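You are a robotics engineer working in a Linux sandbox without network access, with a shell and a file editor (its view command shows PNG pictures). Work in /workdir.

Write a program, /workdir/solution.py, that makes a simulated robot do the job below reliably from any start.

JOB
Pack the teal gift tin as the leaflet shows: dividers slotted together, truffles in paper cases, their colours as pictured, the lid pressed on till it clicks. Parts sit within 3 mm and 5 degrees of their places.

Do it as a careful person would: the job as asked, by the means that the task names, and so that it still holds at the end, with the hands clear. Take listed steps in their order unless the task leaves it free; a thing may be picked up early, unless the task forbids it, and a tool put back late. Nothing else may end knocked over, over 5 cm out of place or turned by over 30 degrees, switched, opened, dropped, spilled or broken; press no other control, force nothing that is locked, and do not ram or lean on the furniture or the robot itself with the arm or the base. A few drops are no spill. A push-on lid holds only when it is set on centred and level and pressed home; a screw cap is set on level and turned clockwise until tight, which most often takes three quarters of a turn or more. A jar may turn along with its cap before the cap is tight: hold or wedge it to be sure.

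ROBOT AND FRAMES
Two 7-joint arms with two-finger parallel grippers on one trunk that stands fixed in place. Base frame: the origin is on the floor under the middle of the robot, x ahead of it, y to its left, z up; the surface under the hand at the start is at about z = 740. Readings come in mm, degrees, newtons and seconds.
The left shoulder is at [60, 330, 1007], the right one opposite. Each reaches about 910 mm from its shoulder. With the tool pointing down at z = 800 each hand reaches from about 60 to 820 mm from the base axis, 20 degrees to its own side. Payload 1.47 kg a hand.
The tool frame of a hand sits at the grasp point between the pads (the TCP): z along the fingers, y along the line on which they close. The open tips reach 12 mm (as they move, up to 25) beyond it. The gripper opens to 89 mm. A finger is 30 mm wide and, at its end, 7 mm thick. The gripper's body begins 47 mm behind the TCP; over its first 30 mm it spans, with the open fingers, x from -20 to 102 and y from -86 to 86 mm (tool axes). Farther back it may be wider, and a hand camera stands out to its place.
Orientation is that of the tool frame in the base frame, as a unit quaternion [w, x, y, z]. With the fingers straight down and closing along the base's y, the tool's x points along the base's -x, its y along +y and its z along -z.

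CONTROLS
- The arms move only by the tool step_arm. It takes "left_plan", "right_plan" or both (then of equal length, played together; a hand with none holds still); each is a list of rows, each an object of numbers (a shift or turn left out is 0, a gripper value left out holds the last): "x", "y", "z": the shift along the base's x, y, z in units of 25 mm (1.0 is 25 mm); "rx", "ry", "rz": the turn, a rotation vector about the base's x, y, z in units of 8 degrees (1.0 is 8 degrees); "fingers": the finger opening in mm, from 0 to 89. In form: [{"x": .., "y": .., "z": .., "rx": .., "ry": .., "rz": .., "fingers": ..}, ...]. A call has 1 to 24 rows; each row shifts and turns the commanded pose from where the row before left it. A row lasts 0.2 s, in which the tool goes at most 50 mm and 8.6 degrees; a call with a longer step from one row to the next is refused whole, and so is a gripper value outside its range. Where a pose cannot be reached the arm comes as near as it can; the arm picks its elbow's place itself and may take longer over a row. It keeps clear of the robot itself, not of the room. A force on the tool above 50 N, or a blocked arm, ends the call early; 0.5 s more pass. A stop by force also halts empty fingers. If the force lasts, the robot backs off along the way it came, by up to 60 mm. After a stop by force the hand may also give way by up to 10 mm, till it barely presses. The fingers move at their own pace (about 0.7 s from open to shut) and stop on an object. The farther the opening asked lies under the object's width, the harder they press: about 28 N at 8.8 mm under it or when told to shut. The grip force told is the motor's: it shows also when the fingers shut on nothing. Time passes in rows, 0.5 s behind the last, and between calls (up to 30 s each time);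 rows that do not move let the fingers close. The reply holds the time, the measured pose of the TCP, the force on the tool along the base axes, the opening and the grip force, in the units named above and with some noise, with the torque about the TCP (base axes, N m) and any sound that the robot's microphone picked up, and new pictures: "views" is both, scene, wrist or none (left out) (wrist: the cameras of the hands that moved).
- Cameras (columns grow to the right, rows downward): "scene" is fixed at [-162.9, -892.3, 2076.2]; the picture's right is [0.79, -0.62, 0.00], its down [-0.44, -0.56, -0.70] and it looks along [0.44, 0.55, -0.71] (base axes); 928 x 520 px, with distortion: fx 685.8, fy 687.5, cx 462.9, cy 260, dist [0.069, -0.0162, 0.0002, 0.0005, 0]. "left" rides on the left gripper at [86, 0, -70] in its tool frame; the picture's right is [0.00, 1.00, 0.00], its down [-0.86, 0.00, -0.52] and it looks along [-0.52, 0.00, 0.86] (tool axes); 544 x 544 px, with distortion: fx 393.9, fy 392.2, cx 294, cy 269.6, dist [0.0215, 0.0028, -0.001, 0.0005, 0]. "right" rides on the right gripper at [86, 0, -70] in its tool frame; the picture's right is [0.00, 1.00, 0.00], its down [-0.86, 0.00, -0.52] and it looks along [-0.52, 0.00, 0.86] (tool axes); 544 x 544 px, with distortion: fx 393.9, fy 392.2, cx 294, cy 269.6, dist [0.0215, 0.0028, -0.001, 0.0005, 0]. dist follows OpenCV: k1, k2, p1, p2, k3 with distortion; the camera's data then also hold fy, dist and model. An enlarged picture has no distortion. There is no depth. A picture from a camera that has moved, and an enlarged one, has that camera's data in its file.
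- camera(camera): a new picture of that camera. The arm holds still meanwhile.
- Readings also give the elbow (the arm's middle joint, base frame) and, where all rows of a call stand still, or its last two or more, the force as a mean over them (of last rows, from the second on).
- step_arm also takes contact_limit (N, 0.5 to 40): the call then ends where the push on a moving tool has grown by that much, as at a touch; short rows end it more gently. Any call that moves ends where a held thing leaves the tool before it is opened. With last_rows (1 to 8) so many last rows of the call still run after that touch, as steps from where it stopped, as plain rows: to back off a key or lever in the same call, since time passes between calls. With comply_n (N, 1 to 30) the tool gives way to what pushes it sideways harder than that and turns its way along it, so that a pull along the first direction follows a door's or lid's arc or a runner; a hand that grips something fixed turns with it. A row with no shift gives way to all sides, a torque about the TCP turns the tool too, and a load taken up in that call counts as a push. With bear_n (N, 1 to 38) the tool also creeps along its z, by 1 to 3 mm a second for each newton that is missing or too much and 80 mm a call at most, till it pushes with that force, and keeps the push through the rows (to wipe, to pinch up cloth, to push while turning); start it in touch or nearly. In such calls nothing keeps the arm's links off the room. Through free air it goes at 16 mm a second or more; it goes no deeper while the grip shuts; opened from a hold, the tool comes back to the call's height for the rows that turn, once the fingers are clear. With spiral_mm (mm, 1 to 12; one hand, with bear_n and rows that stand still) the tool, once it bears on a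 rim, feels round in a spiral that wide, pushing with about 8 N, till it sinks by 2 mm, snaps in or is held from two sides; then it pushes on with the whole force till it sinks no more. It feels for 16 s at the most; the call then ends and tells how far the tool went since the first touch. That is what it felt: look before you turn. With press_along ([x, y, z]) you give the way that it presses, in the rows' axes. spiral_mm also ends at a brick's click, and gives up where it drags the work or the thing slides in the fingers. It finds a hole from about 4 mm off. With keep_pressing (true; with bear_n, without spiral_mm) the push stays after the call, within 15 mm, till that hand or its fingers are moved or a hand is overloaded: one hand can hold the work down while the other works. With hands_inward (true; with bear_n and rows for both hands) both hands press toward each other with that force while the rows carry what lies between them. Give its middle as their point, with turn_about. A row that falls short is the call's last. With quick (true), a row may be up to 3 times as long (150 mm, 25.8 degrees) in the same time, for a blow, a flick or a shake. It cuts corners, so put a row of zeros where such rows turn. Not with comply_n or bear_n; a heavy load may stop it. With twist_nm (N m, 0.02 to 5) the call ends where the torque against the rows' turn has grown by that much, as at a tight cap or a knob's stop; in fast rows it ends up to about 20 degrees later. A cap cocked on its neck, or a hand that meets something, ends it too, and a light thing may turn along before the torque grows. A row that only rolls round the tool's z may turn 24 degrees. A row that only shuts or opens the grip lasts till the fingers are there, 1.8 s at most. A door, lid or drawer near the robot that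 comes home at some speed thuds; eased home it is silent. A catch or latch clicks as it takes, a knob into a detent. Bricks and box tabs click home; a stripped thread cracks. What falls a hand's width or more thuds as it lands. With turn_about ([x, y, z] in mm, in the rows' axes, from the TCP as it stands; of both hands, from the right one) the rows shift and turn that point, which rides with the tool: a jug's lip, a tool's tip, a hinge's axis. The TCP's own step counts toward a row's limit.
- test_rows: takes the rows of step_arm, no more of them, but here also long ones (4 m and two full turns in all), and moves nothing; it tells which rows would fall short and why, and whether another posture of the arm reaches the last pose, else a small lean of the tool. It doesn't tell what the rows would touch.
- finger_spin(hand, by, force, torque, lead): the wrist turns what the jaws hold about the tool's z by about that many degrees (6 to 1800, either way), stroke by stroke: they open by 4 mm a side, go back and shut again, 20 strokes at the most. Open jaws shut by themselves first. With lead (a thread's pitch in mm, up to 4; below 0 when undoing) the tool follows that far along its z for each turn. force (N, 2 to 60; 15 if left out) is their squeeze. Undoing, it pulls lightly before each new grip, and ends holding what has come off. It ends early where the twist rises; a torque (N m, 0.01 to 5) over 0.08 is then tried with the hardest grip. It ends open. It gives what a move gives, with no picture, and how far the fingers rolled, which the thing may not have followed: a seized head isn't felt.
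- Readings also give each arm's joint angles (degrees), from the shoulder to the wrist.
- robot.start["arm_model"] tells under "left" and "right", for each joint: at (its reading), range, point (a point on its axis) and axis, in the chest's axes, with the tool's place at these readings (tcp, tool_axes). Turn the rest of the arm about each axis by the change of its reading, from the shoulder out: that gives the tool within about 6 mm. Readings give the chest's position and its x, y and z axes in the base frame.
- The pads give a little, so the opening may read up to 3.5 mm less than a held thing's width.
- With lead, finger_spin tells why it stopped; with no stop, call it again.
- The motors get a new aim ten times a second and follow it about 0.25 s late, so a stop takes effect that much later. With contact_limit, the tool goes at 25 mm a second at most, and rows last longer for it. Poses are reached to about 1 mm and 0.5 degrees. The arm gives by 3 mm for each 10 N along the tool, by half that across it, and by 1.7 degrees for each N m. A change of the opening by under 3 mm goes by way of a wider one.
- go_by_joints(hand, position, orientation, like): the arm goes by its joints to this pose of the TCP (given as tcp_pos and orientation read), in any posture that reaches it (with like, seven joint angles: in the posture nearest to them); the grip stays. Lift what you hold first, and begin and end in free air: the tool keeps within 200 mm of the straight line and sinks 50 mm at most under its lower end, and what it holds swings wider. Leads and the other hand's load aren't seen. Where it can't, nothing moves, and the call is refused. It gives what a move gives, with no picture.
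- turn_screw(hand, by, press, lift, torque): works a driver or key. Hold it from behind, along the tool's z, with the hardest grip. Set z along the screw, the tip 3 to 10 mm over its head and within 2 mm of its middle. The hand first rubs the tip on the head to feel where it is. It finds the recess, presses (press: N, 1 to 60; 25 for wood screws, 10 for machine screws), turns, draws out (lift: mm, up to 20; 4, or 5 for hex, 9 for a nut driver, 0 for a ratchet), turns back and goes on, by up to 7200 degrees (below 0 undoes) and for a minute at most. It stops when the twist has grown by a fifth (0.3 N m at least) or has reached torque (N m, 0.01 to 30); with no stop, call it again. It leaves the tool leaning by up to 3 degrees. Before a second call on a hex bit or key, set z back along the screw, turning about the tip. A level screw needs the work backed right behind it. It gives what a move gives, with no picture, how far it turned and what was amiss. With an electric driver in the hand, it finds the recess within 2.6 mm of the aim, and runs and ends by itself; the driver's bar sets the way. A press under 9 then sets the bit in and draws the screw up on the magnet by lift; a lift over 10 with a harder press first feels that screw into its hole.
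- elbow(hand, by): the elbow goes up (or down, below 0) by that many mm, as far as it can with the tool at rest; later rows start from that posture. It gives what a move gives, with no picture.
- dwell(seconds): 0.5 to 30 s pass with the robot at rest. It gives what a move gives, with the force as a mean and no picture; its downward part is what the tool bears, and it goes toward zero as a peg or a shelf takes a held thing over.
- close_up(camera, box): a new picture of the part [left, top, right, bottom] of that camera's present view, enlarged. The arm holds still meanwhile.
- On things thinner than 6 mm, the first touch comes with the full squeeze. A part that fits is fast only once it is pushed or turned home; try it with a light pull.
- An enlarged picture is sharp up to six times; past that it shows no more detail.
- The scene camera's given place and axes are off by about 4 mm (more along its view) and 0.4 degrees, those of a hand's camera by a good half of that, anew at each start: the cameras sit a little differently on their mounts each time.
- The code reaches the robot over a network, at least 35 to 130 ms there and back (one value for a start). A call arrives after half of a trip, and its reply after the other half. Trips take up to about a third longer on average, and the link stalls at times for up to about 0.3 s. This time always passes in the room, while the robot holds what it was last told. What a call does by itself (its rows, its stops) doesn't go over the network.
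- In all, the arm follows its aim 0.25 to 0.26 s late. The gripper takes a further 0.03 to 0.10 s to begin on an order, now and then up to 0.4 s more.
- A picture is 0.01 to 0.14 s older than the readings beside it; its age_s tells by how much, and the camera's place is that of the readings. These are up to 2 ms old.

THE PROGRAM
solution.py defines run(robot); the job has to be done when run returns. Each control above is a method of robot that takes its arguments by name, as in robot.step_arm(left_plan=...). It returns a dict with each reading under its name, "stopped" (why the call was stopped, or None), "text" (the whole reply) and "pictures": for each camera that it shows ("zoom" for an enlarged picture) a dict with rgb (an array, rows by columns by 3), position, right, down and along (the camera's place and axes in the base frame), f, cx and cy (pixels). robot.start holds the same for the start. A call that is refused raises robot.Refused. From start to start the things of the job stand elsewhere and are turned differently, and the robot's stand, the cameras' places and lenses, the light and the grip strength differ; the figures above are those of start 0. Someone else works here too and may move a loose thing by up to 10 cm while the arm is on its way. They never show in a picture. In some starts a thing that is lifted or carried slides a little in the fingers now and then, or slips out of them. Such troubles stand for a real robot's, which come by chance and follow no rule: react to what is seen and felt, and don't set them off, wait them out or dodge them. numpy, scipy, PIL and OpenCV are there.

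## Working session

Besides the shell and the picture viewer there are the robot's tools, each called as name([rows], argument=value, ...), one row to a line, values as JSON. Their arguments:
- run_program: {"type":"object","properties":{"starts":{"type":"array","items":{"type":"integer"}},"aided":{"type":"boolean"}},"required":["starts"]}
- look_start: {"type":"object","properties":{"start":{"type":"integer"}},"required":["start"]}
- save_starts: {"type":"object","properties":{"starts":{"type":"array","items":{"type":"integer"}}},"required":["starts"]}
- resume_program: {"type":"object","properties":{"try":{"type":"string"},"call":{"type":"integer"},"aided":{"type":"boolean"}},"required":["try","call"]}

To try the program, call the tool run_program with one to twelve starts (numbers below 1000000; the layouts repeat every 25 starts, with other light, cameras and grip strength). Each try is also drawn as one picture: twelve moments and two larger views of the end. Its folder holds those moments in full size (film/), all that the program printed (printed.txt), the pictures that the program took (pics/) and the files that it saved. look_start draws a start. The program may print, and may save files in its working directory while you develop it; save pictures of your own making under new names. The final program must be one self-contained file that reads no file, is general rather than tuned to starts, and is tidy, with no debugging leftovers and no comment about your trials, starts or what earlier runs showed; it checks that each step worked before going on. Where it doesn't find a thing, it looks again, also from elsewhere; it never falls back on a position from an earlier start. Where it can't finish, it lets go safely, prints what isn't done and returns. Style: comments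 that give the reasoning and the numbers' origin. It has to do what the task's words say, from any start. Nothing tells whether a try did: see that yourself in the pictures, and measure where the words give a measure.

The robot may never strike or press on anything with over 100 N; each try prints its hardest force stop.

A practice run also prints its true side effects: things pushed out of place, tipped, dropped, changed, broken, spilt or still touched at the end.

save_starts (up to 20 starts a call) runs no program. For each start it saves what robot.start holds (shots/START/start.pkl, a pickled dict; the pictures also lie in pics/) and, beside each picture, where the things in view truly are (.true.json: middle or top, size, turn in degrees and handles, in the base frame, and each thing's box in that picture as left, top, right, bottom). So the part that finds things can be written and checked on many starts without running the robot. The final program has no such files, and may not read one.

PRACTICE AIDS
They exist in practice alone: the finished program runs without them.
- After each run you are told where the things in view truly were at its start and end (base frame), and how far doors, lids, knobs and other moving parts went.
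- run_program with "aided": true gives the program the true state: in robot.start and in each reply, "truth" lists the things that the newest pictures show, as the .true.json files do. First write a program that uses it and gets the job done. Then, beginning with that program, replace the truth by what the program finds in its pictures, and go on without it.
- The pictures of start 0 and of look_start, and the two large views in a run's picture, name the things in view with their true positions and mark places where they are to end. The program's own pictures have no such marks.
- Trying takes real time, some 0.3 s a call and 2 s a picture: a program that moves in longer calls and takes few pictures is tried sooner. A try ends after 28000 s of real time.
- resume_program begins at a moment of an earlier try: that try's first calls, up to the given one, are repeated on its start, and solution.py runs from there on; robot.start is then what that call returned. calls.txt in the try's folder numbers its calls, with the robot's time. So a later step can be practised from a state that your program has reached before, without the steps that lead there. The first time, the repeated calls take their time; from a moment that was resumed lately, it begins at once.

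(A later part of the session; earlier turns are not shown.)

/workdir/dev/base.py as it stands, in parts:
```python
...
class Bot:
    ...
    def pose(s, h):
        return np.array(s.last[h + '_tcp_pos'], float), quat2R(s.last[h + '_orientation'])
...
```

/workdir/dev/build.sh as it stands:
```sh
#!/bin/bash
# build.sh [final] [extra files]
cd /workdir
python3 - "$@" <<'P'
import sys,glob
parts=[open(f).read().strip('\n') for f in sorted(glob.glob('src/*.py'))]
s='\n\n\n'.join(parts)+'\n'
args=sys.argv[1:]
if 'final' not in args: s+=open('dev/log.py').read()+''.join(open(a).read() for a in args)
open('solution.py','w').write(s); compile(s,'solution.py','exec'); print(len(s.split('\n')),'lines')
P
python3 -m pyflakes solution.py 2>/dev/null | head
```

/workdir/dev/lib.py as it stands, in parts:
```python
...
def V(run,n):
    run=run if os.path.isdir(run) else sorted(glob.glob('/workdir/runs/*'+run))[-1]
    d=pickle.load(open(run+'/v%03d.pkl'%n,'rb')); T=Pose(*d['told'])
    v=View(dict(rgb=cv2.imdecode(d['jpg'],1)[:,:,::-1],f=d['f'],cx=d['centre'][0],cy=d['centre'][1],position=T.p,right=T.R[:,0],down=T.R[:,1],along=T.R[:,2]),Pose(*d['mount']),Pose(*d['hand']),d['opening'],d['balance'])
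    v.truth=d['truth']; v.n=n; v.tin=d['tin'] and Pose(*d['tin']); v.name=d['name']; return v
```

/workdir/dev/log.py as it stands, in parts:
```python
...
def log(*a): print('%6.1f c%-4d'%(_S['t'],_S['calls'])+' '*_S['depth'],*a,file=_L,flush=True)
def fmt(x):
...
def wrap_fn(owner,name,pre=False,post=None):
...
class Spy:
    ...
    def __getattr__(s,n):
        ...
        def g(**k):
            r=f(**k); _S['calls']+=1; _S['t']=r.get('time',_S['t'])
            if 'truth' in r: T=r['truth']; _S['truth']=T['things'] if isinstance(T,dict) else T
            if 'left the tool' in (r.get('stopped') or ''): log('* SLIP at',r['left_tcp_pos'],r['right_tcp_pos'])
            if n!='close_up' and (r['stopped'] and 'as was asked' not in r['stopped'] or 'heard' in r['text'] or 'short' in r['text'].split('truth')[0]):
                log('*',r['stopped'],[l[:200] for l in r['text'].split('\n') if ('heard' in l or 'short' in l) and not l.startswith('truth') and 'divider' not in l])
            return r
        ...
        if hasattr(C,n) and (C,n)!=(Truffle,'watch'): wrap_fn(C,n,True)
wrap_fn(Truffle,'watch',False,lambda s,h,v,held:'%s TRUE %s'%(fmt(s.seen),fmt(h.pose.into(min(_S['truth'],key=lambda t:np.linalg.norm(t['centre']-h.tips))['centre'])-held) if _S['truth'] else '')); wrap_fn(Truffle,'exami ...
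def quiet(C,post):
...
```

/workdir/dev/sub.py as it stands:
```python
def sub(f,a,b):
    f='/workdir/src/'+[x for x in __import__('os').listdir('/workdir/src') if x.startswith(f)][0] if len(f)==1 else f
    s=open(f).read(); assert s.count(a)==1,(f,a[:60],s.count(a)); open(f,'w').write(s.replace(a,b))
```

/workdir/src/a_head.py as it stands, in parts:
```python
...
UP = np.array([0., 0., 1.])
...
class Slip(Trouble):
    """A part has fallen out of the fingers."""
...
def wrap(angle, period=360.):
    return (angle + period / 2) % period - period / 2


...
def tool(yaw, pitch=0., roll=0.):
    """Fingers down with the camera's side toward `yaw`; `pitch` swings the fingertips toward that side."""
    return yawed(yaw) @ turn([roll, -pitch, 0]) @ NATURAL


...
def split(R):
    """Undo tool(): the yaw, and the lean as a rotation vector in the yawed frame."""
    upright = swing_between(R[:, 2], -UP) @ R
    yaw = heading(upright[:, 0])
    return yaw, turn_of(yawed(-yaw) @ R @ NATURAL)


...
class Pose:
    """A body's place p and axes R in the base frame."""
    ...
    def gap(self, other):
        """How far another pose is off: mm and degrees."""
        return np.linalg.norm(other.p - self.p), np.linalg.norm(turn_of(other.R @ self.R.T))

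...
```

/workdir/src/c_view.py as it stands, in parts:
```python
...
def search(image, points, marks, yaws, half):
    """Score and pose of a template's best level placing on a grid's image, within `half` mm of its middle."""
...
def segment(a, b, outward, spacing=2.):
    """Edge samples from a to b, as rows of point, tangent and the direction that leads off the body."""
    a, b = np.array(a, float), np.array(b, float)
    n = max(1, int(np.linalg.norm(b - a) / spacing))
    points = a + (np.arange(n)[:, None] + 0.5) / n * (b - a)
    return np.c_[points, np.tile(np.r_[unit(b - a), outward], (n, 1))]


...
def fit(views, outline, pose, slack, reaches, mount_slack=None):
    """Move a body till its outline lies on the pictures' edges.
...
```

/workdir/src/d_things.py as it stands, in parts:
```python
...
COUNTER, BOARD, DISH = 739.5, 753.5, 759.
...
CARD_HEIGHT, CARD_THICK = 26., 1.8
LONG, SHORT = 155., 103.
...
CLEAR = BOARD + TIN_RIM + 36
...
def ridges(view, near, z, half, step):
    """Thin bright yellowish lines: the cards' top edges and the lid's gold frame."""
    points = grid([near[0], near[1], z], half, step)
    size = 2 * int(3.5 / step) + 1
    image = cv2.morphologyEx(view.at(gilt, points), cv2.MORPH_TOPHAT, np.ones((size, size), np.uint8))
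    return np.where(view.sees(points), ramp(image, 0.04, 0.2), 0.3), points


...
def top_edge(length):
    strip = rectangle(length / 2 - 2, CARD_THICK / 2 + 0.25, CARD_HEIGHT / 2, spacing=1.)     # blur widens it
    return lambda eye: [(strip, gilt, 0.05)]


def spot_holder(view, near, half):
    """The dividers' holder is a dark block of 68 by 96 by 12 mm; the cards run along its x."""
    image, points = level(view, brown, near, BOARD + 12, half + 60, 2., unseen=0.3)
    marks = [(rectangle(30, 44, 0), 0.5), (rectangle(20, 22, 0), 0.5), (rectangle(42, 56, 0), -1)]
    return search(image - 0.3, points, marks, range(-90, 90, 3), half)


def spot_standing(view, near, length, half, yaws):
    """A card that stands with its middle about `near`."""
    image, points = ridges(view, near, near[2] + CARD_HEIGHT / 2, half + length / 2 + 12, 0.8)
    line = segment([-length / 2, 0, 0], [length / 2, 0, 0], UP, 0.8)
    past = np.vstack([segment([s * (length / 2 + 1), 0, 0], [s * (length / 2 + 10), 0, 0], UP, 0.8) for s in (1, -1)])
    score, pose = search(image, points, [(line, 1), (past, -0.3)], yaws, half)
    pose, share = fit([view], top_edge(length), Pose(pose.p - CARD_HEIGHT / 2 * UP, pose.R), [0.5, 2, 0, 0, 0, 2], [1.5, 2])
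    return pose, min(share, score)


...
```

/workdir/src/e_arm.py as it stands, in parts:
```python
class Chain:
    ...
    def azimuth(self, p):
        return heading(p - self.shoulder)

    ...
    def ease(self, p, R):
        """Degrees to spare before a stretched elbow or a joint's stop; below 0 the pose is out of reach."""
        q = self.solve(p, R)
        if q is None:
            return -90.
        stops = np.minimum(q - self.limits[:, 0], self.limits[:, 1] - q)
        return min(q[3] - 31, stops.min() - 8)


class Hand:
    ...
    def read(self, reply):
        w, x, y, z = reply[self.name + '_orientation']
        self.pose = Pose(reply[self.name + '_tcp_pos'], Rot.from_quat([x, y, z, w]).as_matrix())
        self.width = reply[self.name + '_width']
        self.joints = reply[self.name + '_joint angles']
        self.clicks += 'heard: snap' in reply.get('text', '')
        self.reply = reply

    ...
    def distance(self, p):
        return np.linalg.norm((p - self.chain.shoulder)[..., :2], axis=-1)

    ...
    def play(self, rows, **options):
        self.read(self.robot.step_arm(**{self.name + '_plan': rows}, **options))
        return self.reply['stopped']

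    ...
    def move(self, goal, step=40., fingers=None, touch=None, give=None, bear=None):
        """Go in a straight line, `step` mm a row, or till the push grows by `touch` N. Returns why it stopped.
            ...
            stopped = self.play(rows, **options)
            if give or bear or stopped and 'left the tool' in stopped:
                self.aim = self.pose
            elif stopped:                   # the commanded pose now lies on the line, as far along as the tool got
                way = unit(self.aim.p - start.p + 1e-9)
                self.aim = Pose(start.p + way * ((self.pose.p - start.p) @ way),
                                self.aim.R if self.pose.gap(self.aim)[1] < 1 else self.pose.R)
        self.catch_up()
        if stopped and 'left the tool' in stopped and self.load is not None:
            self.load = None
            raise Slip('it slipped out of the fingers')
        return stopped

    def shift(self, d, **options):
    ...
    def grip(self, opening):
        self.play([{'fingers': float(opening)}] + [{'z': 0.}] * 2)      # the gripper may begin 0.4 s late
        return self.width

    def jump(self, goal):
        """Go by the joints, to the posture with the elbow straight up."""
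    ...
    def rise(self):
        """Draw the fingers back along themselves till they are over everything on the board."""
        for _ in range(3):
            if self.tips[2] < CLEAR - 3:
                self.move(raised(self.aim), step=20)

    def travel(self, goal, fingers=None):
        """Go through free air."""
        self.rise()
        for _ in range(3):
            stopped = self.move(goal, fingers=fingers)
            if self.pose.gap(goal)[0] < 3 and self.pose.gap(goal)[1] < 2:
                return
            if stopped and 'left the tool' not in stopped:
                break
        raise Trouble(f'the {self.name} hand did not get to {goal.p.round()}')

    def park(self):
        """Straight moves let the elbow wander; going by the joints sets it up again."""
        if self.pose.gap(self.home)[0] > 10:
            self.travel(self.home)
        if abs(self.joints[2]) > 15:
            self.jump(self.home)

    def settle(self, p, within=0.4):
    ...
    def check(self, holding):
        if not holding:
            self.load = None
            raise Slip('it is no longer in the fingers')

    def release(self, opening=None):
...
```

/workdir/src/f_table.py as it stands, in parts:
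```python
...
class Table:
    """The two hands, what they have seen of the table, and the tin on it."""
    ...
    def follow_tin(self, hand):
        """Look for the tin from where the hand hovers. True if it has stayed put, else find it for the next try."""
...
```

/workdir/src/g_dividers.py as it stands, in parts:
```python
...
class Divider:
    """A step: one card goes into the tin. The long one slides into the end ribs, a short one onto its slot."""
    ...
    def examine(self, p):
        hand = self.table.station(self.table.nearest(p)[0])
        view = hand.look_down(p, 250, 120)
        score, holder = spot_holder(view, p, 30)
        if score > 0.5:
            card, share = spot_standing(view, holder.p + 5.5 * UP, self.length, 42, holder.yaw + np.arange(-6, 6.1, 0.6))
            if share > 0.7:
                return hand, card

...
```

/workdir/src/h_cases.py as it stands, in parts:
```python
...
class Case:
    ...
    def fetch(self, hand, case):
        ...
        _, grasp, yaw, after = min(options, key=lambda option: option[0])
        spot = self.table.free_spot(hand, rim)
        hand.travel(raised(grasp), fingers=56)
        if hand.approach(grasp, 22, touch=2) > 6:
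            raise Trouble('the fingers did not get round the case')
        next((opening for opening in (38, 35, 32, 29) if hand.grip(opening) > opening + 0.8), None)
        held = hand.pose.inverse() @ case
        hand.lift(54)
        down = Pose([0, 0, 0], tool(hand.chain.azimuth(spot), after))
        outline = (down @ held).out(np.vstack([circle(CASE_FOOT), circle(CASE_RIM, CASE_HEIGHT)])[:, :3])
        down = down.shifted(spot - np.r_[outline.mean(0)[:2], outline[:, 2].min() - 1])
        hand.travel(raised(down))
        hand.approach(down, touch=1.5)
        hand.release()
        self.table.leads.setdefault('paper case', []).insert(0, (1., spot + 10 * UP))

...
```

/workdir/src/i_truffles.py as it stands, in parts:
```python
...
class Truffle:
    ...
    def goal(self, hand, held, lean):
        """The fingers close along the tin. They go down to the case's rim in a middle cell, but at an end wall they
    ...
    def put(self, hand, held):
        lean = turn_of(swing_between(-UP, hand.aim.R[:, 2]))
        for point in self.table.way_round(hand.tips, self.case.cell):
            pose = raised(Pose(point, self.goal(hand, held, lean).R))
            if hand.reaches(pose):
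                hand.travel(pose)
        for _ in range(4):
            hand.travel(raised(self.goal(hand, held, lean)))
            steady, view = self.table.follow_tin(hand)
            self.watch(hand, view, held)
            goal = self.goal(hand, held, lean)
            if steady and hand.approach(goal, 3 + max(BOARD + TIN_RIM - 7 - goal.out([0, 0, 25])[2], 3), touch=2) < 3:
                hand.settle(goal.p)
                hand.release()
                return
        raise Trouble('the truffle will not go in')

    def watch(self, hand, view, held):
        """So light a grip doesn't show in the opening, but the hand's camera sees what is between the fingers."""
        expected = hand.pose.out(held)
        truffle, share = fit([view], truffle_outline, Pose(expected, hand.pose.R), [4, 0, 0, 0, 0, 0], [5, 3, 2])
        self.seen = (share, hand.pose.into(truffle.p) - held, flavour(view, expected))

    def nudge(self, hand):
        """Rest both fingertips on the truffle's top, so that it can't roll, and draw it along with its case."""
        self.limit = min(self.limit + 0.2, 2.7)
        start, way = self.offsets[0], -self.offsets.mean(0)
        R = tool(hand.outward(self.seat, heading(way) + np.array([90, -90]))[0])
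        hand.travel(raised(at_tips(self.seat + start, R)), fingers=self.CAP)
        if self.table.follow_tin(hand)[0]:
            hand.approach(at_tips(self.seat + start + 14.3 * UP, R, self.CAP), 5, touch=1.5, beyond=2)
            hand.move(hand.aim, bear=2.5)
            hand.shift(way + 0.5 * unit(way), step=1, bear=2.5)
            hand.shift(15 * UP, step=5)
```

```bash
cd /workdir && cat src/c_view.py; cat dev/lib.py dev/show.py dev/sub.py; ls dev
```

```text
def camera_pose(picture):
    axes = np.array([picture['right'], picture['down'], picture['along']], float).T
    return Pose(picture['position'], Rot.from_matrix(axes).as_matrix())


class View:
    """A distortion-free picture, its camera's pose and the hand that took it."""

    def __init__(self, picture, mount, hand, opening, balance):
        self.rgb = picture['rgb'].astype(np.float32) * balance + 2
        self.f, self.centre = picture['f'], np.array([picture['cx'], picture['cy']])
        self.told = camera_pose(picture)
        self.camera = self.told @ mount
        self.hand, self.opening = hand, opening
        self.made = {}

    def signal(self, kind):
        if kind not in self.made:
            self.made[kind] = kind(*np.moveaxis(cv2.GaussianBlur(self.rgb, (0, 0), 0.7), -1, 0)).astype(np.float32)
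        return self.made[kind]

    def project(self, points):
        X = self.camera.into(points)
        return self.centre + self.f * X[..., :2] / np.maximum(X[..., 2:], 1)

    def sees(self, points, margin=0.):
        """Which points lie in the picture and are not behind the hand's own fingers."""
        uv = self.project(points)
        seen = np.all((uv > margin) & (uv < np.array(self.rgb.shape[1::-1]) - 1 - margin), axis=-1)
        eye, X = self.hand.into(self.camera.p), self.hand.into(points)
        tip = tip_length(self.opening)
        for x in (17, 6, -6, -17):                  # slices through the fingers' width
            share = (eye[0] - x) / np.maximum(eye[0] - X[..., 0], 1e-6)
            y, z = np.abs(eye[1] + share * (X[..., 1] - eye[1])), eye[2] + share * (X[..., 2] - eye[2])
            outer = self.opening / 2 + np.where(z > tip - 7, 8, np.where(z > tip - 36, 15, 45))
            seen &= ~((share < 1) & (z < tip + 2) & (y > self.opening / 2 - 2) & (y < outer))
        return seen

    def sample(self, image, uv):
        uv = np.asarray(uv, np.float32)
        grid = uv if uv.ndim == 3 else uv.reshape(1, -1, 2)
        got = cv2.remap(image, grid, None, cv2.INTER_LINEAR, borderMode=cv2.BORDER_REPLICATE)
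        return got if uv.ndim == 3 else got[0]

    def at(self, kind, points):
        return self.sample(self.signal(kind), self.project(points))

    def on_level(self, uv, z):
        rays = np.c_[(np.atleast_2d(uv) - self.centre) / self.f, np.ones(len(np.atleast_2d(uv)))] @ self.camera.R.T
        return self.camera.p + rays * ((z - self.camera.p[2]) / rays[:, 2:])


def grid(centre, half, step):
    """Points of a level square; rows run along y, columns along x."""
    ticks = np.arange(-half, half + step / 2, step)
    x, y = np.meshgrid(centre[0] + ticks, centre[1] + ticks)
    return np.stack([x, y, np.full_like(x, centre[2])], -1)


def match(image, step, marks, yaw=0.):
    """How well a template, a list of (samples, weight), fits at each place of an image with `step` mm pixels.

    The image may be an edge_map; then each entry of the template must run one way.
    """
    if callable(image):
        return sum(match(image(yawed(yaw) @ m[0, 6:9]), step, [(m, weight)], yaw) for m, weight in marks)
    half = int(max(np.linalg.norm(m[:, :2], axis=1).max() for m, _ in marks) / step) + 2
    kernel = np.zeros((2 * half + 1,) * 2, np.float32)
    for m, weight in marks:
        col, row = np.rint(m[:, :2] @ yawed(yaw)[:2, :2].T / step + half).astype(int).T
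        np.add.at(kernel, (row, col), weight / len(m))
    return cv2.filter2D(image.astype(np.float32), -1, kernel, borderType=cv2.BORDER_CONSTANT)


def search(image, points, marks, yaws, half):
    """Score and pose of a template's best level placing on a grid's image, within `half` mm of its middle."""
    best, allowed = (-np.inf, None), np.abs(points - points.mean((0, 1))).max(-1) <= half
    for yaw in yaws:
        score = np.where(allowed, match(image, points[0, 1, 0] - points[0, 0, 0], marks, yaw), -9)
        at = np.unravel_index(score.argmax(), score.shape)
        if score[at] > best[0]:
            best = (score[at], Pose(points[at], yawed(yaw)))
    return best


def peaks(score, points, least, apart):
    """The grid's points where the score tops `least` and all within `apart` mm, best first."""
    tops = (score > least) & (score == ndimage.maximum_filter(score, 5))
    return distinct(list(zip(score[tops], points[tops])), apart)


def distinct(finds, apart):
    """Of finds (score, place, ...) that lie within `apart` mm of each other keep the best; best first."""
    kept = []
    for find in sorted(finds, key=lambda find: -find[0]):
        if all(np.linalg.norm((find[1] - other[1])[:2]) > apart for other in kept):
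            kept.append(find)
    return kept


def segment(a, b, outward, spacing=2.):
    """Edge samples from a to b, as rows of point, tangent and the direction that leads off the body."""
    a, b = np.array(a, float), np.array(b, float)
    n = max(1, int(np.linalg.norm(b - a) / spacing))
    points = a + (np.arange(n)[:, None] + 0.5) / n * (b - a)
    return np.c_[points, np.tile(np.r_[unit(b - a), outward], (n, 1))]


def rectangle(half_x, half_y, z, corner=0., spacing=2.):
    """Edge samples of a level rectangle's four sides, stopping `corner` short of its corners."""
    sides = []
    for s in (1, -1):
        sides.append(segment([corner - half_x, s * half_y, z], [half_x - corner, s * half_y, z], [0, s, 0], spacing))
        sides.append(segment([s * half_x, corner - half_y, z], [s * half_x, half_y - corner, z], [s, 0, 0], spacing))
    return np.vstack(sides)


def circle(radius, z=0., n=48):
    """Edge samples of a level circle."""
    angle = np.arange(n) * 2 * np.pi / n
    out = np.c_[np.cos(angle), np.sin(angle), np.zeros(n)]
    return np.c_[radius * out + z * UP, np.cross(UP, out), out]


def inward(samples):
    return samples * np.repeat([1, 1, -1], 3)


def find_edges(view, pose, samples, kind, contrast, reach):
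    """Seek each sample's edge within `reach` mm: the place where the signal drops most on the way off the body."""
    P = pose.out(samples[:, :3])
    uv = view.project(P)
    along = unit(view.project(P + 0.1 * samples[:, 3:6] @ pose.R.T) - uv + 1e-9)
    normal = along[:, ::-1] * [1, -1]
    normal *= np.sign(np.sum(normal * (view.project(P + 0.1 * samples[:, 6:9] @ pose.R.T) - uv), 1))[:, None]
    scale = view.f / np.linalg.norm(pose.p - view.camera.p)
    step = max(0.5, 0.1 * scale)
    ticks = np.arange(-np.ceil(reach * scale / step) - 8, np.ceil(reach * scale / step) + 9) * step
    lines = uv[:, None] + ticks[None, :, None] * normal[:, None]
    profile = sum(view.sample(view.signal(kind), lines + 0.3 * scale * k * along[:, None]) for k in (-1, 0, 1)) / 3
    size = (lambda change: change) if profile.ndim == 2 else (lambda change: np.linalg.norm(change, axis=-1))
    drop = size(-ndimage.gaussian_filter1d(profile, 1.6, axis=1, order=1))
    i = 8 + drop[:, 8:-8].argmax(1)
    n = np.arange(len(i))
    before, peak, after = drop[n, i - 1], drop[n, i], drop[n, i + 1]
    offset = ticks[i] + step * np.clip((after - before) / np.maximum(2 * (2 * peak - before - after), 1e-9), -1, 1)
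    seen = view.sees(P, 3)
    good = seen & (size(profile[n, i - 6] - profile[n, i + 6]) > contrast) & (peak >= before) & (peak >= after)
    return P, normal, offset, seen, good


def fit(views, outline, pose, slack, reaches, mount_slack=None):
    """Move a body till its outline lies on the pictures' edges.

    outline(eye) gives a list of (samples, signal, least contrast) for an eye in the body's frame; `slack` is
    how far the body may be off along and about its axes. With `mount_slack` the camera's place on the hand is
    fitted too. Returns the pose and the share of the visible outline that lies on an edge.
    """
    slack = np.r_[slack, np.zeros(6) if mount_slack is None else mount_slack] + 1e-4
    total, share = np.zeros(12), 0.
    for reach in reaches:
        rows, misses, count = [], [], 0
        for view in views:
            for samples, kind, contrast in outline(pose.into(view.camera.p)):
                P, normal, offset, seen, good = find_edges(view, pose, samples, kind, contrast, reach)
                count += seen.sum()
                P, normal, offset = P[good], normal[good], offset[good]
                X = view.camera.into(P)
                push = np.c_[normal, -np.sum(normal * X[:, :2], 1) / X[:, 2]]      # mm of edge shift per mm
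                body = push @ view.camera.R.T @ pose.R
                rows.append(np.c_[body, np.radians(np.cross(pose.into(P), body)), -push, -np.radians(np.cross(X, push))])
                misses.append(offset * X[:, 2] / view.f)
        J, miss = np.vstack(rows), np.concatenate(misses)
        if len(miss) < 8:
            return pose, 0.
        d = np.zeros(12)
        for width in np.geomspace(reach, max(reach / 6, 0.2), 6):
            weight = 1 / (1 + ((miss - J @ d) / width) ** 2) ** 2 / max(0.4, reach / 3) ** 2
            d = np.linalg.solve((J.T * weight) @ J + np.diag(slack ** -2), (J.T * weight) @ miss - total / slack ** 2)
        total += d
        pose = pose.nudged(d[:6])
        if mount_slack is not None:
            for view in views:
                view.camera = view.camera.nudged(d[6:])
        share = np.sum(np.abs(miss - J @ d) < 0.45 * max(1, reach / 1.5)) / max(count, 1)
    return pose, share
import glob,pickle,sys,time,os
for f in sorted(glob.glob('/workdir/src/*.py')): exec(compile(open(f).read(),f,'exec'))
np.set_printoptions(suppress=True,precision=2,linewidth=170)
TOLD=Pose([85.6,0,-69.6],np.array([[0,1,0],unit([-0.855,0,-0.518]),unit([-0.518,0,0.855])]).T)
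def load(path,mount=LEVEL,balance=1.,opening=89):
    p,r=pickle.load(open(path if path.endswith('.pkl') else path+'.pkl','rb'))
    v=View(p,mount,LEVEL,opening,balance); v.hand=v.told@TOLD.inverse(); v.reply=r; v.name=path
    return v
def true(run,name):
    return [t for k,t in pickle.load(open(run+'/things.pkl','rb')).items() if name in k[0]]
def draw(view,pose,outline,im=None,col=(255,0,255)):
    im=np.clip(view.rgb,0,255).astype(np.uint8).copy() if im is None else im
    for s,_,_ in outline(pose.into(view.camera.p)):
        for u in view.project(pose.out(s[:,:3])): cv2.circle(im,(int(round(u[0])),int(round(u[1]))),0,col,-1)
    return im
def sheet(ims,nc,name,size=None):
    ims=[cv2.resize(i,(size,size),interpolation=cv2.INTER_AREA) if size else i for i in ims]
    ims=[np.dstack([i]*3) if i.ndim==2 else i for i in ims]
    ims=[np.clip(i,0,255).astype(np.uint8) for i in ims]
    while len(ims)%nc: ims.append(ims[0]*0)
    cv2.imwrite('/workdir/v/%s.png'%name,np.vstack([np.hstack(ims[i:i+nc]) for i in range(0,len(ims),nc)])[:,:,::-1])
def dataset(run):
    """balance and mount per hand"""
    f=run+'/cal.pkl'
    if os.path.exists(f): return {h:(Pose(*m),b) for h,(m,b) in pickle.load(open(f,'rb')).items()}
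    out={}
    for h,names in (('left',['s0','s1']),('right',['s2'])):
        B=white_balance([pickle.load(open(run+'/%s.pkl'%n,'rb'))[0] for n in names])
        if h=='left': p0,_=spot_tin(load(run+'/s1',balance=B),[580,80],200)
        vs=[load(g,balance=B) for g in sorted(glob.glob(run+'/tin_%s?.pkl'%h))]
        t=bool(true(run,'gift')[0]['tilt'])
        p,sh=fit(vs,lambda e:tin_outline(e,True),p0,[9,9,2 if t else .2,3*t,3*t,5],[7,4,2,1.2,1.2],[3,3,3,.4,.4,.4])
        out[h]=(vs[0].told.inverse()@vs[0].camera,B)
    pickle.dump({h:((m.p,m.R),b) for h,(m,b) in out.items()},open(f,'wb')); return out
def near_true(run,name,p):
    return min(true(run,name),key=lambda t:np.linalg.norm(np.array(t['centre'])-p))
def V(run,n):
    run=run if os.path.isdir(run) else sorted(glob.glob('/workdir/runs/*'+run))[-1]
    d=pickle.load(open(run+'/v%03d.pkl'%n,'rb')); T=Pose(*d['told'])
    v=View(dict(rgb=cv2.imdecode(d['jpg'],1)[:,:,::-1],f=d['f'],cx=d['centre'][0],cy=d['centre'][1],position=T.p,right=T.R[:,0],down=T.R[:,1],along=T.R[:,2]),Pose(*d['mount']),Pose(*d['hand']),d['opening'],d['balance'])
    v.truth=d['truth']; v.n=n; v.tin=d['tin'] and Pose(*d['tin']); v.name=d['name']; return v
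exec(open('/workdir/dev/lib.py').read())
# show.py ncols size run:n,n,n ...
ims=[]
for a in sys.argv[3:]:
    run,ns=a.split(':')
    for n in ns.split(','):
        im=cv2.resize(np.clip(255*(V(run,int(n)).rgb/255)**.8,0,255).astype(np.uint8),(int(sys.argv[2]),)*2,interpolation=cv2.INTER_AREA); cv2.putText(im,run+':'+n,(4,14),0,.45,(255,255,0),1); ims.append(im)
sheet(ims,int(sys.argv[1]),'a')
def sub(f,a,b):
    f='/workdir/src/'+[x for x in __import__('os').listdir('/workdir/src') if x.startswith(f)][0] if len(f)==1 else f
    s=open(f).read(); assert s.count(a)==1,(f,a[:60],s.count(a)); open(f,'w').write(s.replace(a,b))
base.py
build.sh
dbg.py
e1.py
e2.py
e3.py
e4.py
e5.py
e6.py
e7.py
held_set.py
kin.py
leafcheck.py
lib.py
log.py
mont.py
show.py
sub.py
t_cal.py
t_case.py
t_cell.py
t_col.py
t_drop.py
t_held.py
t_kin.py
t_need.py
t_ov.py
t_plan.py
t_res.py
t_sig.py
t_spot.py
t_tin.py
t_x.py
x_case.py
x_ins.py
x_settle.py
x_tr.py
```

```bash
cd /workdir && cat > dev/x_elbow.py <<'P'

def _run(robot):
    table=Table(robot); h=table.right
    def st(tag): log(tag,np.array(h.joints).round(0),np.array(h.reply['right_elbow']).round(0),fmt(h.pose), 'aim gap %.1f %.1f'%h.pose.gap(h.aim))
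    st('home')
    p=np.array([470.,-100,870]); az=h.chain.azimuth(p)
    h.travel(Pose(p,tool(az))); st('there')
    for a in (45,90,135,160,90,0,-45,-90,-160,0):
        h.travel(Pose(p,tool(az+a))); st('yaw %d'%a)
    h.jump(Pose(p,tool(az))); st('jump')
    for a in (80,160,80,0,-80,-160,0):
        h.travel(Pose(p,tool(az+a))); st('yaw %d'%a)
        h.read(robot.elbow(hand='right',by=100)); st(' elbow'); log(h.reply['text'][:0], h.reply['stopped'])
    h.jump(Pose(p,tool(az))); st('jump')
    for s in (1,-1,-1,1):
        h.play([{'rz':s*2.8}]*7+[{'z':0.}]*2); h.aim=h.pose; st('fast roll')
    h.jump(Pose(p,tool(az))); st('jump')
    for k in range(3):
        for q in ([700,-100,870],[520,150,870],[700,-420,870],[400,-100,870]):
            h.travel(Pose(q,tool(az))); st('shift')
    h.travel(Pose(p,tool(az+160))); st('yaw'); h.jump(h.aim); st('jump')
    h.jump(Pose(p,tool(az-160))); st('jump')
    h.jump(Pose(p+[100,100,0],tool(az,30))); st('jump')
P
dev/build.sh dev/x_elbow.py
```

```text
1832 lines
```

run_program(starts=[0], aided=true)

```text
start 0: the program ran to its end; ended at 135 s after 50 calls; force stops 0; side effects: none; picture: runs/028_start0/film.png
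truly, at the start (base frame, mm): gift tin middle [588.0, -62.0, 776.0], turned -179.0 degrees; long divider middle [795.0, 175.0, 771.0], turned -90.0 degrees; short divider middle [723.0, 175.0, 771.0], turned -90.0 degrees; short divider middle [759.0, 175.0, 771.0], turned -90.0 degrees; paper case middle [465.0, 100.0, 756.0], turned 130.0 degrees; dark truffle middle [714.0, -217.0, 774.0], turned -90.0 degrees; paper case middle [591.0, 116.0, 763.0], turned -127.0 degrees; coconut truffle middle [654.0, -217.0, 774.0], turned -40.0 degrees; paper case middle [519.0, 191.0, 763.0], turned 168.0 degrees; pistachio truffle middle [714.0, -333.0, 774.0], turned 10.0 degrees; paper case middle [860.0, 264.0, 757.0], turned -88.0 degrees; pistachio truffle middle [654.0, -275.0, 774.0], turned 60.0 degrees; paper case middle [517.0, 271.0, 763.0], turned 146.0 degrees; coconut truffle middle [654.0, -333.0, 774.0], turned 110.0 degrees; paper case middle [650.0, 337.0, 763.0], turned 91.0 degrees; dark truffle middle [714.0, -275.0, 774.0], turned 160.0 degrees
truly, at the end (base frame, mm): gift tin middle [588.0, -62.0, 776.0], turned -179.0 degrees; long divider middle [795.0, 175.0, 771.0], turned -90.0 degrees; short divider middle [723.0, 175.0, 771.0], turned -90.0 degrees; short divider middle [759.0, 175.0, 771.0], turned -90.0 degrees; paper case middle [465.0, 100.0, 756.0], turned 130.0 degrees; dark truffle middle [714.0, -217.0, 774.0], turned -90.0 degrees; paper case middle [591.0, 116.0, 763.0], turned -127.0 degrees; coconut truffle middle [654.0, -217.0, 774.0], turned -40.0 degrees; paper case middle [519.0, 191.0, 763.0], turned 168.0 degrees; pistachio truffle middle [714.0, -333.0, 774.0], turned 10.0 degrees; paper case middle [860.0, 264.0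, 757.0], turned -88.0 degrees; pistachio truffle middle [654.0, -275.0, 774.0], turned 60.0 degrees; paper case middle [517.0, 271.0, 763.0], turned 146.0 degrees; coconut truffle middle [654.0, -333.0, 774.0], turned 110.0 degrees; paper case middle [650.0, 337.0, 763.0], turned 91.0 degrees; dark truffle middle [714.0, -275.0, 774.0], turned 160.0 degrees
t=134 calls=50 pics=0
```

```bash
cd /workdir && grep -v "= jump" runs/028_start0/log.txt | cut -c1-170
```

```text
   7.7 c2    home [-18. -38.   0. 148.   0.  70. -18.] [ -72. -288. 1272.] <330.1,-420.2,980.4 y0.0 t0.1> aim gap 0.5 0.1
  10.7 c3    there [  2.   8.  27. 126.  -5.  47.   4.] [ 146. -300. 1291.] <470.2,-100.3,869.4 y29.1 t0.3> aim gap 0.7 0.4
  13.0 c4    yaw 45 [ -0.   8.  30. 125.  -6.  48. -40.] [ 148. -304. 1291.] <469.6,-100.4,869.5 y74.2 t0.2> aim gap 0.8 0.3
  15.2 c5    yaw 90 [ -4.   9.  34. 125.  -7.  47. -85.] [ 151. -305. 1288.] <469.5,-99.7,869.8 y119.3 t0.3> aim gap 0.6 0.3
  17.6 c6    yaw 135 [  -7.    9.   38.  125.   -8.   48. -129.] [ 151. -310. 1291.] <469.7,-99.8,870.0 y164.1 t0.2> aim gap 0.4 0.2
  19.2 c7    yaw 160 [ -10.    9.   40.  125.   -8.   48. -154.] [ 149. -311. 1291.] <470.1,-99.9,870.5 y-170.8 t0.2> aim gap 0.5 0.2
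  22.0 c8    yaw 90 [ -3.   9.  33. 125.  -6.  48. -85.] [ 149. -306. 1289.] <470.0,-100.0,870.0 y119.3 t0.1> aim gap 0.0 0.1
  25.2 c9    yaw 0 [  5.   8.  25. 125.  -5.  48.   4.] [ 142. -300. 1291.] <470.3,-100.3,870.4 y29.1 t0.2> aim gap 0.6 0.3
  27.5 c10   yaw -45 [  9.   8.  21. 125.  -4.  48.  48.] [ 146. -302. 1291.] <470.3,-100.5,869.9 y-15.6 t0.2> aim gap 0.6 0.2
  29.7 c11   yaw -90 [ 12.   8.  18. 125.  -3.  48.  92.] [ 143. -296. 1290.] <470.2,-99.7,869.8 y-60.6 t0.1> aim gap 0.4 0.2
  32.5 c12   yaw -160 [ 17.   8.  12. 125.  -2.  48. 162.] [ 141. -294. 1289.] <470.0,-99.5,870.1 y-130.8 t0.3> aim gap 0.5 0.3
  37.6 c13   yaw 0 [  2.   8.  28. 125.  -5.  48.   4.] [ 148. -300. 1292.] <470.1,-99.7,869.3 y29.2 t0.2> aim gap 0.8 0.2
  39.0 c14   jump [ 30.   7.  -1. 125.   0.  48.   0.] [ 140. -287. 1291.] <470.1,-99.7,870.0 y29.1 t0.1> aim gap 0.3 0.3
  42.0 c15   yaw 80 [ 24.   7.   6. 125.  -1.  47. -79.] [ 138. -288. 1290.] <469.7,-99.9,869.5 y109.3 t0.1> aim gap 0.6 0.1
  43.0 c16    elbow [ 24.   7.   6. 125.  -1.  47. -79.] [ 138. -288. 1290.] <469.8,-99.9,869.6 y109.3 t0.1> aim gap 0.5 0.1
  43.0 c16    None
  46.0 c17   yaw 160 [  18.    8.   12.  125.   -2.   48. -158.] [ 142. -292. 1292.] <469.9,-99.5,869.8 y-170.6 t0.3> aim gap 0.5 0.3
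  46.9 c18    elbow [  18.    8.   12.  125.   -2.   48. -158.] [ 142. -292. 1292.] <469.9,-99.6,869.8 y-170.6 t0.3> aim gap 0.5 0.3
  46.9 c18    None
  50.0 c19   yaw 80 [ 22.   7.   7. 125.  -1.  48. -79.] [ 141. -292. 1290.] <470.1,-99.8,870.0 y109.4 t0.1> aim gap 0.2 0.1
  50.9 c20    elbow [ 22.   7.   7. 125.  -1.  48. -79.] [ 141. -292. 1290.] <470.0,-99.9,870.0 y109.5 t0.1> aim gap 0.1 0.3
  50.9 c20    None
  54.0 c21   yaw 0 [ 26.   7.   3. 125.  -0.  47.  -0.] [ 137. -287. 1291.] <470.1,-100.3,869.6 y29.4 t0.2> aim gap 0.5 0.3
  54.9 c22    elbow [ 26.   7.   3. 125.  -0.  47.  -0.] [ 137. -287. 1291.] <470.1,-100.3,869.6 y29.4 t0.2> aim gap 0.5 0.3
  54.9 c22    None
  57.9 c23   yaw -80 [ 31.   7.  -2. 125.   0.  48.  80.] [ 136. -285. 1288.] <469.9,-100.2,869.4 y-50.7 t0.2> aim gap 0.6 0.2
  58.8 c24    elbow [ 31.   7.  -2. 125.   0.  48.  80.] [ 136. -285. 1288.] <470.0,-100.2,869.4 y-50.7 t0.2> aim gap 0.6 0.2
  58.8 c24    None
  61.9 c25   yaw -160 [ 35.   7.  -6. 125.   1.  48. 159.] [ 137. -282. 1291.] <470.3,-100.4,870.1 y-130.6 t0.1> aim gap 0.5 0.2
  62.8 c26    elbow [ 35.   7.  -6. 125.   1.  48. 159.] [ 137. -282. 1291.] <470.3,-100.3,870.1 y-130.6 t0.1> aim gap 0.4 0.2
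  62.8 c26    None
  67.8 c27   yaw 0 [ 24.   7.   5. 125.  -1.  47.   1.] [ 141. -286. 1287.] <469.7,-99.6,869.9 y29.2 t0.3> aim gap 0.5 0.3
  68.8 c28    elbow [ 24.   7.   5. 125.  -1.  47.   1.] [ 141. -286. 1287.] <469.7,-99.6,870.0 y29.2 t0.3> aim gap 0.5 0.3
  68.8 c28    None
  69.6 c29   jump [ 24.   7.   5. 125.  -1.  47.   1.] [ 141. -286. 1287.] <469.7,-99.6,869.9 y29.2 t0.3> aim gap 0.5 0.3
  72.0 c30   fast roll [  20.    7.   10.  125.   -2.   48. -156.] [ 142. -293. 1292.] <469.9,-99.5,870.1 y-173.8 t0.2> aim gap 0.0 0.0
  74.5 c31   fast roll [ 28.   7.   2. 125.  -0.  48.  -0.] [ 140. -285. 1291.] <470.1,-100.2,870.0 y29.3 t0.3> aim gap 0.0 0.0
  76.9 c32   fast roll [ 36.   7.  -7. 125.   1.  48. 156.] [ 136. -285. 1292.] <470.0,-100.4,869.9 y-127.4 t0.1> aim gap 0.0 0.0
  79.3 c33   fast roll [ 25.   7.   4. 125.  -1.  48.   1.] [ 139. -289. 1289.] <470.5,-100.2,870.3 y29.4 t0.2> aim gap 0.0 0.0
  80.2 c34   jump [ 25.   7.   4. 125.  -1.  48.   1.] [ 139. -289. 1289.] <470.4,-100.1,870.2 y29.4 t0.2> aim gap 0.5 0.3
  82.4 c35   shift [ 21.  49.  -2.  60.   1.  70. -10.] [ 299. -242. 1158.] <700.4,-98.7,871.2 y29.4 t0.2> aim gap 1.8 0.3
  85.1 c36   shift [45. 44.  2. 69. -2. 67. 18.] [ 230. -158. 1179.] <519.0,149.9,868.9 y29.4 t0.2> aim gap 1.5 0.3
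  89.1 c37   shift [ -3.  40.  -8.  75.   6.  64. -41.] [ 290. -347. 1196.] <701.2,-422.0,871.0 y29.3 t0.0> aim gap 2.5 0.0
  92.3 c38   shift [ 26.  -3.   8. 138.   1.  45.   4.] [  85. -306. 1305.] <399.9,-100.1,870.4 y29.3 t0.0> aim gap 0.4 0.0
  95.0 c39   shift [19. 49.  1. 61. -1. 70. -9.] [ 299. -245. 1160.] <699.5,-100.3,869.7 y29.3 t0.0> aim gap 0.7 0.0
  97.7 c40   shift [43. 45.  5. 68. -4. 67. 19.] [ 234. -161. 1180.] <519.6,150.1,870.7 y29.4 t0.0> aim gap 0.8 0.1
 101.8 c41   shift [ -4.  40.  -6.  76.   4.  64. -40.] [ 290. -352. 1197.] <699.3,-420.9,870.5 y29.3 t0.0> aim gap 1.2 0.0
 105.0 c42   shift [ 24.  -4.  10. 138.   1.  45.   4.] [  87. -306. 1304.] <398.6,-100.9,869.7 y29.3 t0.0> aim gap 1.7 0.0
 107.7 c43   shift [17. 49.  4. 62. -4. 70. -8.] [ 302. -249. 1158.] <699.1,-101.4,870.3 y29.3 t0.0> aim gap 1.7 0.0
 110.3 c44   shift [41. 45.  8. 69. -6. 67. 20.] [ 239. -166. 1181.] <519.3,149.2,869.7 y29.3 t0.0> aim gap 1.1 0.0
 114.4 c45   shift [ -7.  40.  -1.  76.   1.  64. -38.] [ 288. -360. 1195.] <699.0,-420.5,869.7 y29.3 t0.0> aim gap 1.2 0.0
 117.6 c46   shift [ 18.  -4.  15. 138.   1.  45.   4.] [  87. -307. 1304.] <398.8,-102.0,869.5 y29.3 t0.0> aim gap 2.4 0.0
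 122.7 c47   yaw [  13.    7.   16.  126.   -2.   47. -158.] [ 140. -294. 1290.] <468.7,-100.6,869.6 y-170.8 t0.3> aim gap 1.5 0.3
 123.8 c48   jump [  23.    7.    7.  125.   -1.   47. -159.] [ 138. -292. 1290.] <469.7,-100.3,869.8 y-170.8 t0.3> aim gap 0.5 0.3
 130.8 c49   jump [ 33.   7.  -4. 126.   1.  47. 159.] [ 137. -287. 1292.] <469.4,-100.0,870.1 y-130.5 t0.2> aim gap 0.6 0.3
 134.5 c50   jump [ 32.  19.   0. 122. -11.   9.  13.] [ 180. -254. 1268.] <569.7,-0.3,869.7 y29.5 t30.0> aim gap 0.5 0.2
```

```bash
cd /workdir && rm -f v/a.png && python3 dev/show.py 3 420 027_start0:27,33,52 && grep -h "spot_standing" runs/02[27]_start*/log.txt | awk '{for(i=1;i<=NF;i++) if($i ~ /^t[0-9.]+>$/){print $(i+1), $NF}}' | sort | tr '\n' ' '
```

```text
0.65) t5 0.66) t5 0.68) t5 0.72) t5 0.77) t0 0.80) t0 0.83) t0 0.93) t0 0.93) t0 0.93) t0 0.94) t0 0.94) t0 0.94) t0 0.94) t0 0.95) t0 0.95) t0 0.95) t0 0.97) t0 0.97) t0 0.97) t0 0.98) t0 0.98) t0 0.98) t0 0.98) t0 0.98) t0 0.98) t0 0.98) t0 0.98) t0 0.98) t0 0.98) t0 0.98) t0 0.98) t0 0.98) t0 0.98) t0 0.98) t0 0.98) t0 0.98) t0 0.98) t0 0.98) t0 0.98) t0 0.98) t0 0.98) t0 
```

View /workdir/v/a.png

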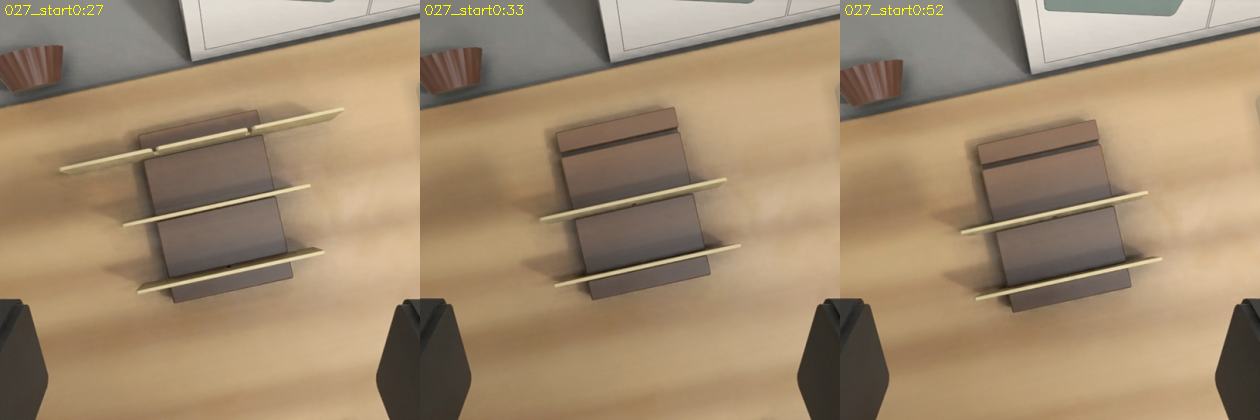

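```bash
cd /workdir && cat > dev/t_x.py <<'P'
exec(open('/workdir/dev/lib.py').read())
import re
def ss(view, near, length, half, yaws):
    image, points = ridges(view, near, near[2] + CARD_HEIGHT / 2, half + length / 2 + 12, 0.8)
    line = segment([-length / 2, 0, 0], [length / 2, 0, 0], UP, 0.8)
    past = np.vstack([segment([s * (length / 2 + 1), 0, 0], [s * (length / 2 + 10), 0, 0], UP, 0.8) for s in (1, -1)])
    score, pose = search(image, points, [(line, 1), (past, -0.3)], yaws, half)
    pose, share = fit([view], top_edge(length), Pose(pose.p - CARD_HEIGHT / 2 * UP, pose.R), [0.5, 2, 0, 0, 0, 2], [1.5, 2])
    return '%.2f/%.2f'%(score,share)
for run in sorted(glob.glob('runs/02[27]_start*')):
    out=[]
    for m in re.finditer(r'spot_standing v(\d+) \(<([\d.]+),([\d.]+)',open(run+'/log.txt').read()):
        v=V(run,int(m[1])); sc,h=spot_holder(v,np.array([float(m[2]),float(m[3]),BOARD]),60)
        out.append(' '.join(ss(v,h.p+5.5*UP,L,42,h.yaw+np.arange(-6,6.1,.6)) for L in (LONG,SHORT)))
    print(run[5:],' | '.join(out))
P
python3 dev/t_x.py
```

```text
022_start0 0.99/0.91 0.99/0.99 | 0.68/0.70 0.99/0.98 | 0.68/0.69 0.98/0.96
022_start1 0.99/0.96 0.99/0.98 | 0.68/0.54 0.98/0.97 | 0.66/0.68 0.99/0.98
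022_start10 0.99/0.77 0.99/0.98 | 0.67/0.67 0.99/0.99 | 0.66/0.68 0.98/0.99
022_start11 
022_start12 0.99/0.54 1.00/0.98 | 0.68/0.73 0.99/0.98 | 0.68/0.71 0.99/0.97
022_start14 0.99/0.95 0.99/0.98 | 0.67/0.73 0.99/0.99 | 0.67/0.68 0.99/0.97
022_start2 0.98/0.91 0.99/0.98 | 0.69/0.68 0.99/0.98 | 0.69/0.71 0.98/0.98
022_start3 0.98/0.82 0.99/0.98 | 0.70/0.68 0.99/0.98 | 0.69/0.69 0.98/0.98
022_start5 
022_start6 
022_start7 0.99/0.93 0.99/0.98 | 0.69/0.69 0.99/0.98 | 0.67/0.68 0.99/0.98
022_start8 0.99/0.95 0.98/0.99 | 0.69/0.71 0.99/0.98 | 0.68/0.67 0.98/0.98
027_start0 0.99/0.93 0.99/0.98 | 0.68/0.75 0.99/0.67 | 0.68/0.71 0.98/0.68 | 0.70/0.72 0.99/0.68 | 0.67/0.53 0.99/0.72 | 0.67/0.75 0.99/0.98
027_start11 0.99/0.94 0.99/0.99 | 0.68/0.71 0.99/0.97 | 0.68/0.69 0.99/0.98
027_start13 0.98/0.95 0.99/0.98 | 0.71/0.69 0.99/0.99 | 0.71/0.71 0.97/0.98
027_start4 0.98/0.79 0.99/0.98 | 0.68/0.71 0.99/0.98 | 0.68/0.71 0.97/0.98
```

```bash
cd /workdir && cat > /tmp/ed.py <<'P'
exec(open('dev/sub.py').read())
sub('d',"    return pose, min(share, score)\n","    return pose, min(score, 2 * share)      # a card that leans shows its face as well, which spoils the fit\n")
sub('g',"            if share > 0.7:\n                return hand, card","            if share > 0.82:                # a short card makes two thirds of a long one\n                return hand, card")
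sub('e','''        stops = np.minimum(q - self.limits[:, 0], self.limits[:, 1] - q)
        return min(q[3] - 31, stops.min() - 8)''','''        stops = np.minimum(q - self.limits[:, 0], self.limits[:, 1] - q)
        return min(q[3] - 31, stops.min() - 8, 80 - abs(q[4]))''')
sub('e','"""Degrees to spare before a stretched elbow or a joint\'s stop; below 0 the pose is out of reach."""','"""Degrees to spare before a stretched elbow, a joint\'s stop or a wrung wrist; below 0 is out of reach."""')
sub('e','''        if stopped and 'left the tool' in stopped and self.load is not None:
            self.load = None
            raise Slip('it slipped out of the fingers')
        return stopped
''','''        if stopped and 'left the tool' in stopped and self.load is not None:
            before = self.width             # a light grip may be taken for none, but what is held stops the fingers
            self.check(self.grip(max(before - 4, 0)) > max(before - 2, 0.8))
        return stopped
''')
sub('e','''        if not holding:
            self.load = None
            raise Slip('it is no longer in the fingers')''','''        if not holding:
            self.load = None
            self.grip(0)
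            raise Slip('it slipped out of the fingers')''')
sub('e','''        """Go through free air."""
        self.rise()
        for _ in range(3):
            stopped = self.move(goal, fingers=fingers)
''','''        """Go through free air.

        Where the hand turns while it leans far, the wrist comes straight and the arm swings its elbow out toward
        the wall instead. So such a turn is made upright, within easy reach.
        """
        self.rise()
        ends = [(pose.p, *split(pose.R)) for pose in (self.aim, goal)]
        if abs(wrap(ends[0][1] - ends[1][1])) > 30 and max(np.linalg.norm(lean) for _, _, lean in ends) > 35:
            near = min((self.aim.p, goal.p), key=self.distance)
            near = self.chain.shoulder + (near - self.chain.shoulder) * min(1, 620 / self.distance(near))
            for p, yaw, _ in ends:
                self.move(Pose(np.r_[near[:2], max(p[2], CLEAR + 50)], tool(yaw)))
        for _ in range(3):
            if abs(self.reply[self.name + '_elbow'][1]) > 440:
                self.read(self.robot.elbow(hand=self.name, by=100))
            stopped = self.move(goal, fingers=fingers)
''')
s=open('src/i_truffles.py').read()
i=s.index('    def watch(self'); j=s.index('    def nudge(self')
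s=s[:i]+s[j:]
s=s.replace('''            steady, view = self.table.follow_tin(hand)
            self.watch(hand, view, held)
''','''            steady, _ = self.table.follow_tin(hand)
''')
open('src/i_truffles.py','w').write(s)
sub('h','''        down = Pose([0, 0, 0], tool(hand.chain.azimuth(spot), after))''','''        down = Pose([0, 0, 0], tool(hand.chain.azimuth(spot), after))''')
s=open('dev/log.py').read()
i=s.index("wrap_fn(Truffle,'watch'"); j=s.index("wrap_fn(Truffle,'examine'")
s=s[:i]+s[j:]
s=s.replace("            if 'left the tool' in (r","""            for hn in ('left','right'):
                e=abs(r.get(hn+'_elbow',[0,0,0])[1])
                if e>425 and e>_S.get('e'+hn,0)+8 and _S['calls']>2: log('* ELBOW',hn,r[hn+'_elbow'],r[hn+'_joint angles'])
                if e: _S['e'+hn]=e
            if 'left the tool' in (r""")
open('dev/log.py','w').write(s)
P
python3 /tmp/ed.py && dev/build.sh && cat > dev/t_x.py <<'P'
exec(open('/workdir/dev/lib.py').read())
import re
for run in sorted(glob.glob('runs/02[27]_start*')):
    out=[]
    for m in list(re.finditer(r'= inspect  -> v(\d+)(.*)',open(run+'/log.txt').read()))[:7]:
        v=V(run,int(m[1])); T=type('T',(),dict(tin=v.tin))
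        n=m[2].count(' l[')+m[2].count(' s[')
        r=[]
        for L,x,y in ((LONG,0,0),(SHORT,26,90),(SHORT,-26,90)):
            seat=Divider(T,'',L,x,y).seat
            r.append(spot_standing(v,seat.p,L,4,seat.yaw+np.arange(-20,20.1,.8))[1])
        out.append('%d:%s'%(n,' '.join('%.0f'%(100*x) for x in r)))
    if out: print(run[5:],' | '.join(out))
P
python3 dev/t_x.py
```

```text
1819 lines
022_start0 0:0 -0 -2 | 1:78 3 1 | 1:79 4 1 | 2:86 89 2 | 2:81 89 3 | 3:86 89 87 | 3:85 90 87
022_start1 0:-2 4 4 | 1:79 4 6 | 1:83 4 5 | 2:82 89 4 | 2:82 95 7 | 3:85 93 88 | 3:85 92 88
022_start10 0:1 0 0 | 1:77 5 6 | 1:79 5 7 | 2:84 91 7 | 2:80 91 7 | 3:83 92 89 | 3:83 91 90
022_start12 0:1 2 1 | 1:82 2 3 | 1:79 1 4 | 2:83 84 2 | 2:81 85 2 | 3:83 90 91 | 3:85 88 91
022_start14 0:1 -0 -2 | 1:84 0 1 | 1:84 4 5 | 2:84 86 -0 | 2:87 86 1 | 3:85 84 83 | 3:87 85 85
022_start2 0:1 -2 -2 | 1:85 1 2 | 1:86 2 3 | 2:83 86 4 | 2:84 86 4 | 3:85 84 85 | 3:86 88 86
022_start3 0:-1 -2 -2 | 1:80 3 2 | 1:82 3 2 | 2:82 83 3 | 2:85 84 2 | 3:83 84 84 | 3:83 85 87
022_start7 0:1 1 0 | 1:79 5 3 | 1:80 7 3 | 2:82 88 6 | 2:82 85 4 | 3:83 88 87 | 3:83 85 85
022_start8 0:2 -3 -2 | 1:84 2 2 | 1:89 -0 0 | 2:91 84 1 | 2:86 83 2 | 3:87 84 85 | 3:88 85 85
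027_start0 0:0 2 -1 | 1:79 2 0 | 1:81 4 1 | 1:81 5 1 | 2:81 90 1 | 2:81 89 1 | 3:83 89 87
027_start11 0:2 -0 -1 | 1:86 2 2 | 1:86 4 5 | 2:88 84 2 | 2:88 83 3 | 3:86 85 83 | 3:85 84 86
027_start13 0:-1 1 -0 | 1:77 3 1 | 1:80 10 6 | 2:81 89 3 | 2:84 89 2 | 3:84 90 90 | 3:85 91 88
027_start4 0:5 2 0 | 1:88 6 5 | 1:85 6 6 | 2:90 85 7 | 2:90 84 4 | 3:87 84 86 | 3:89 84 84
```

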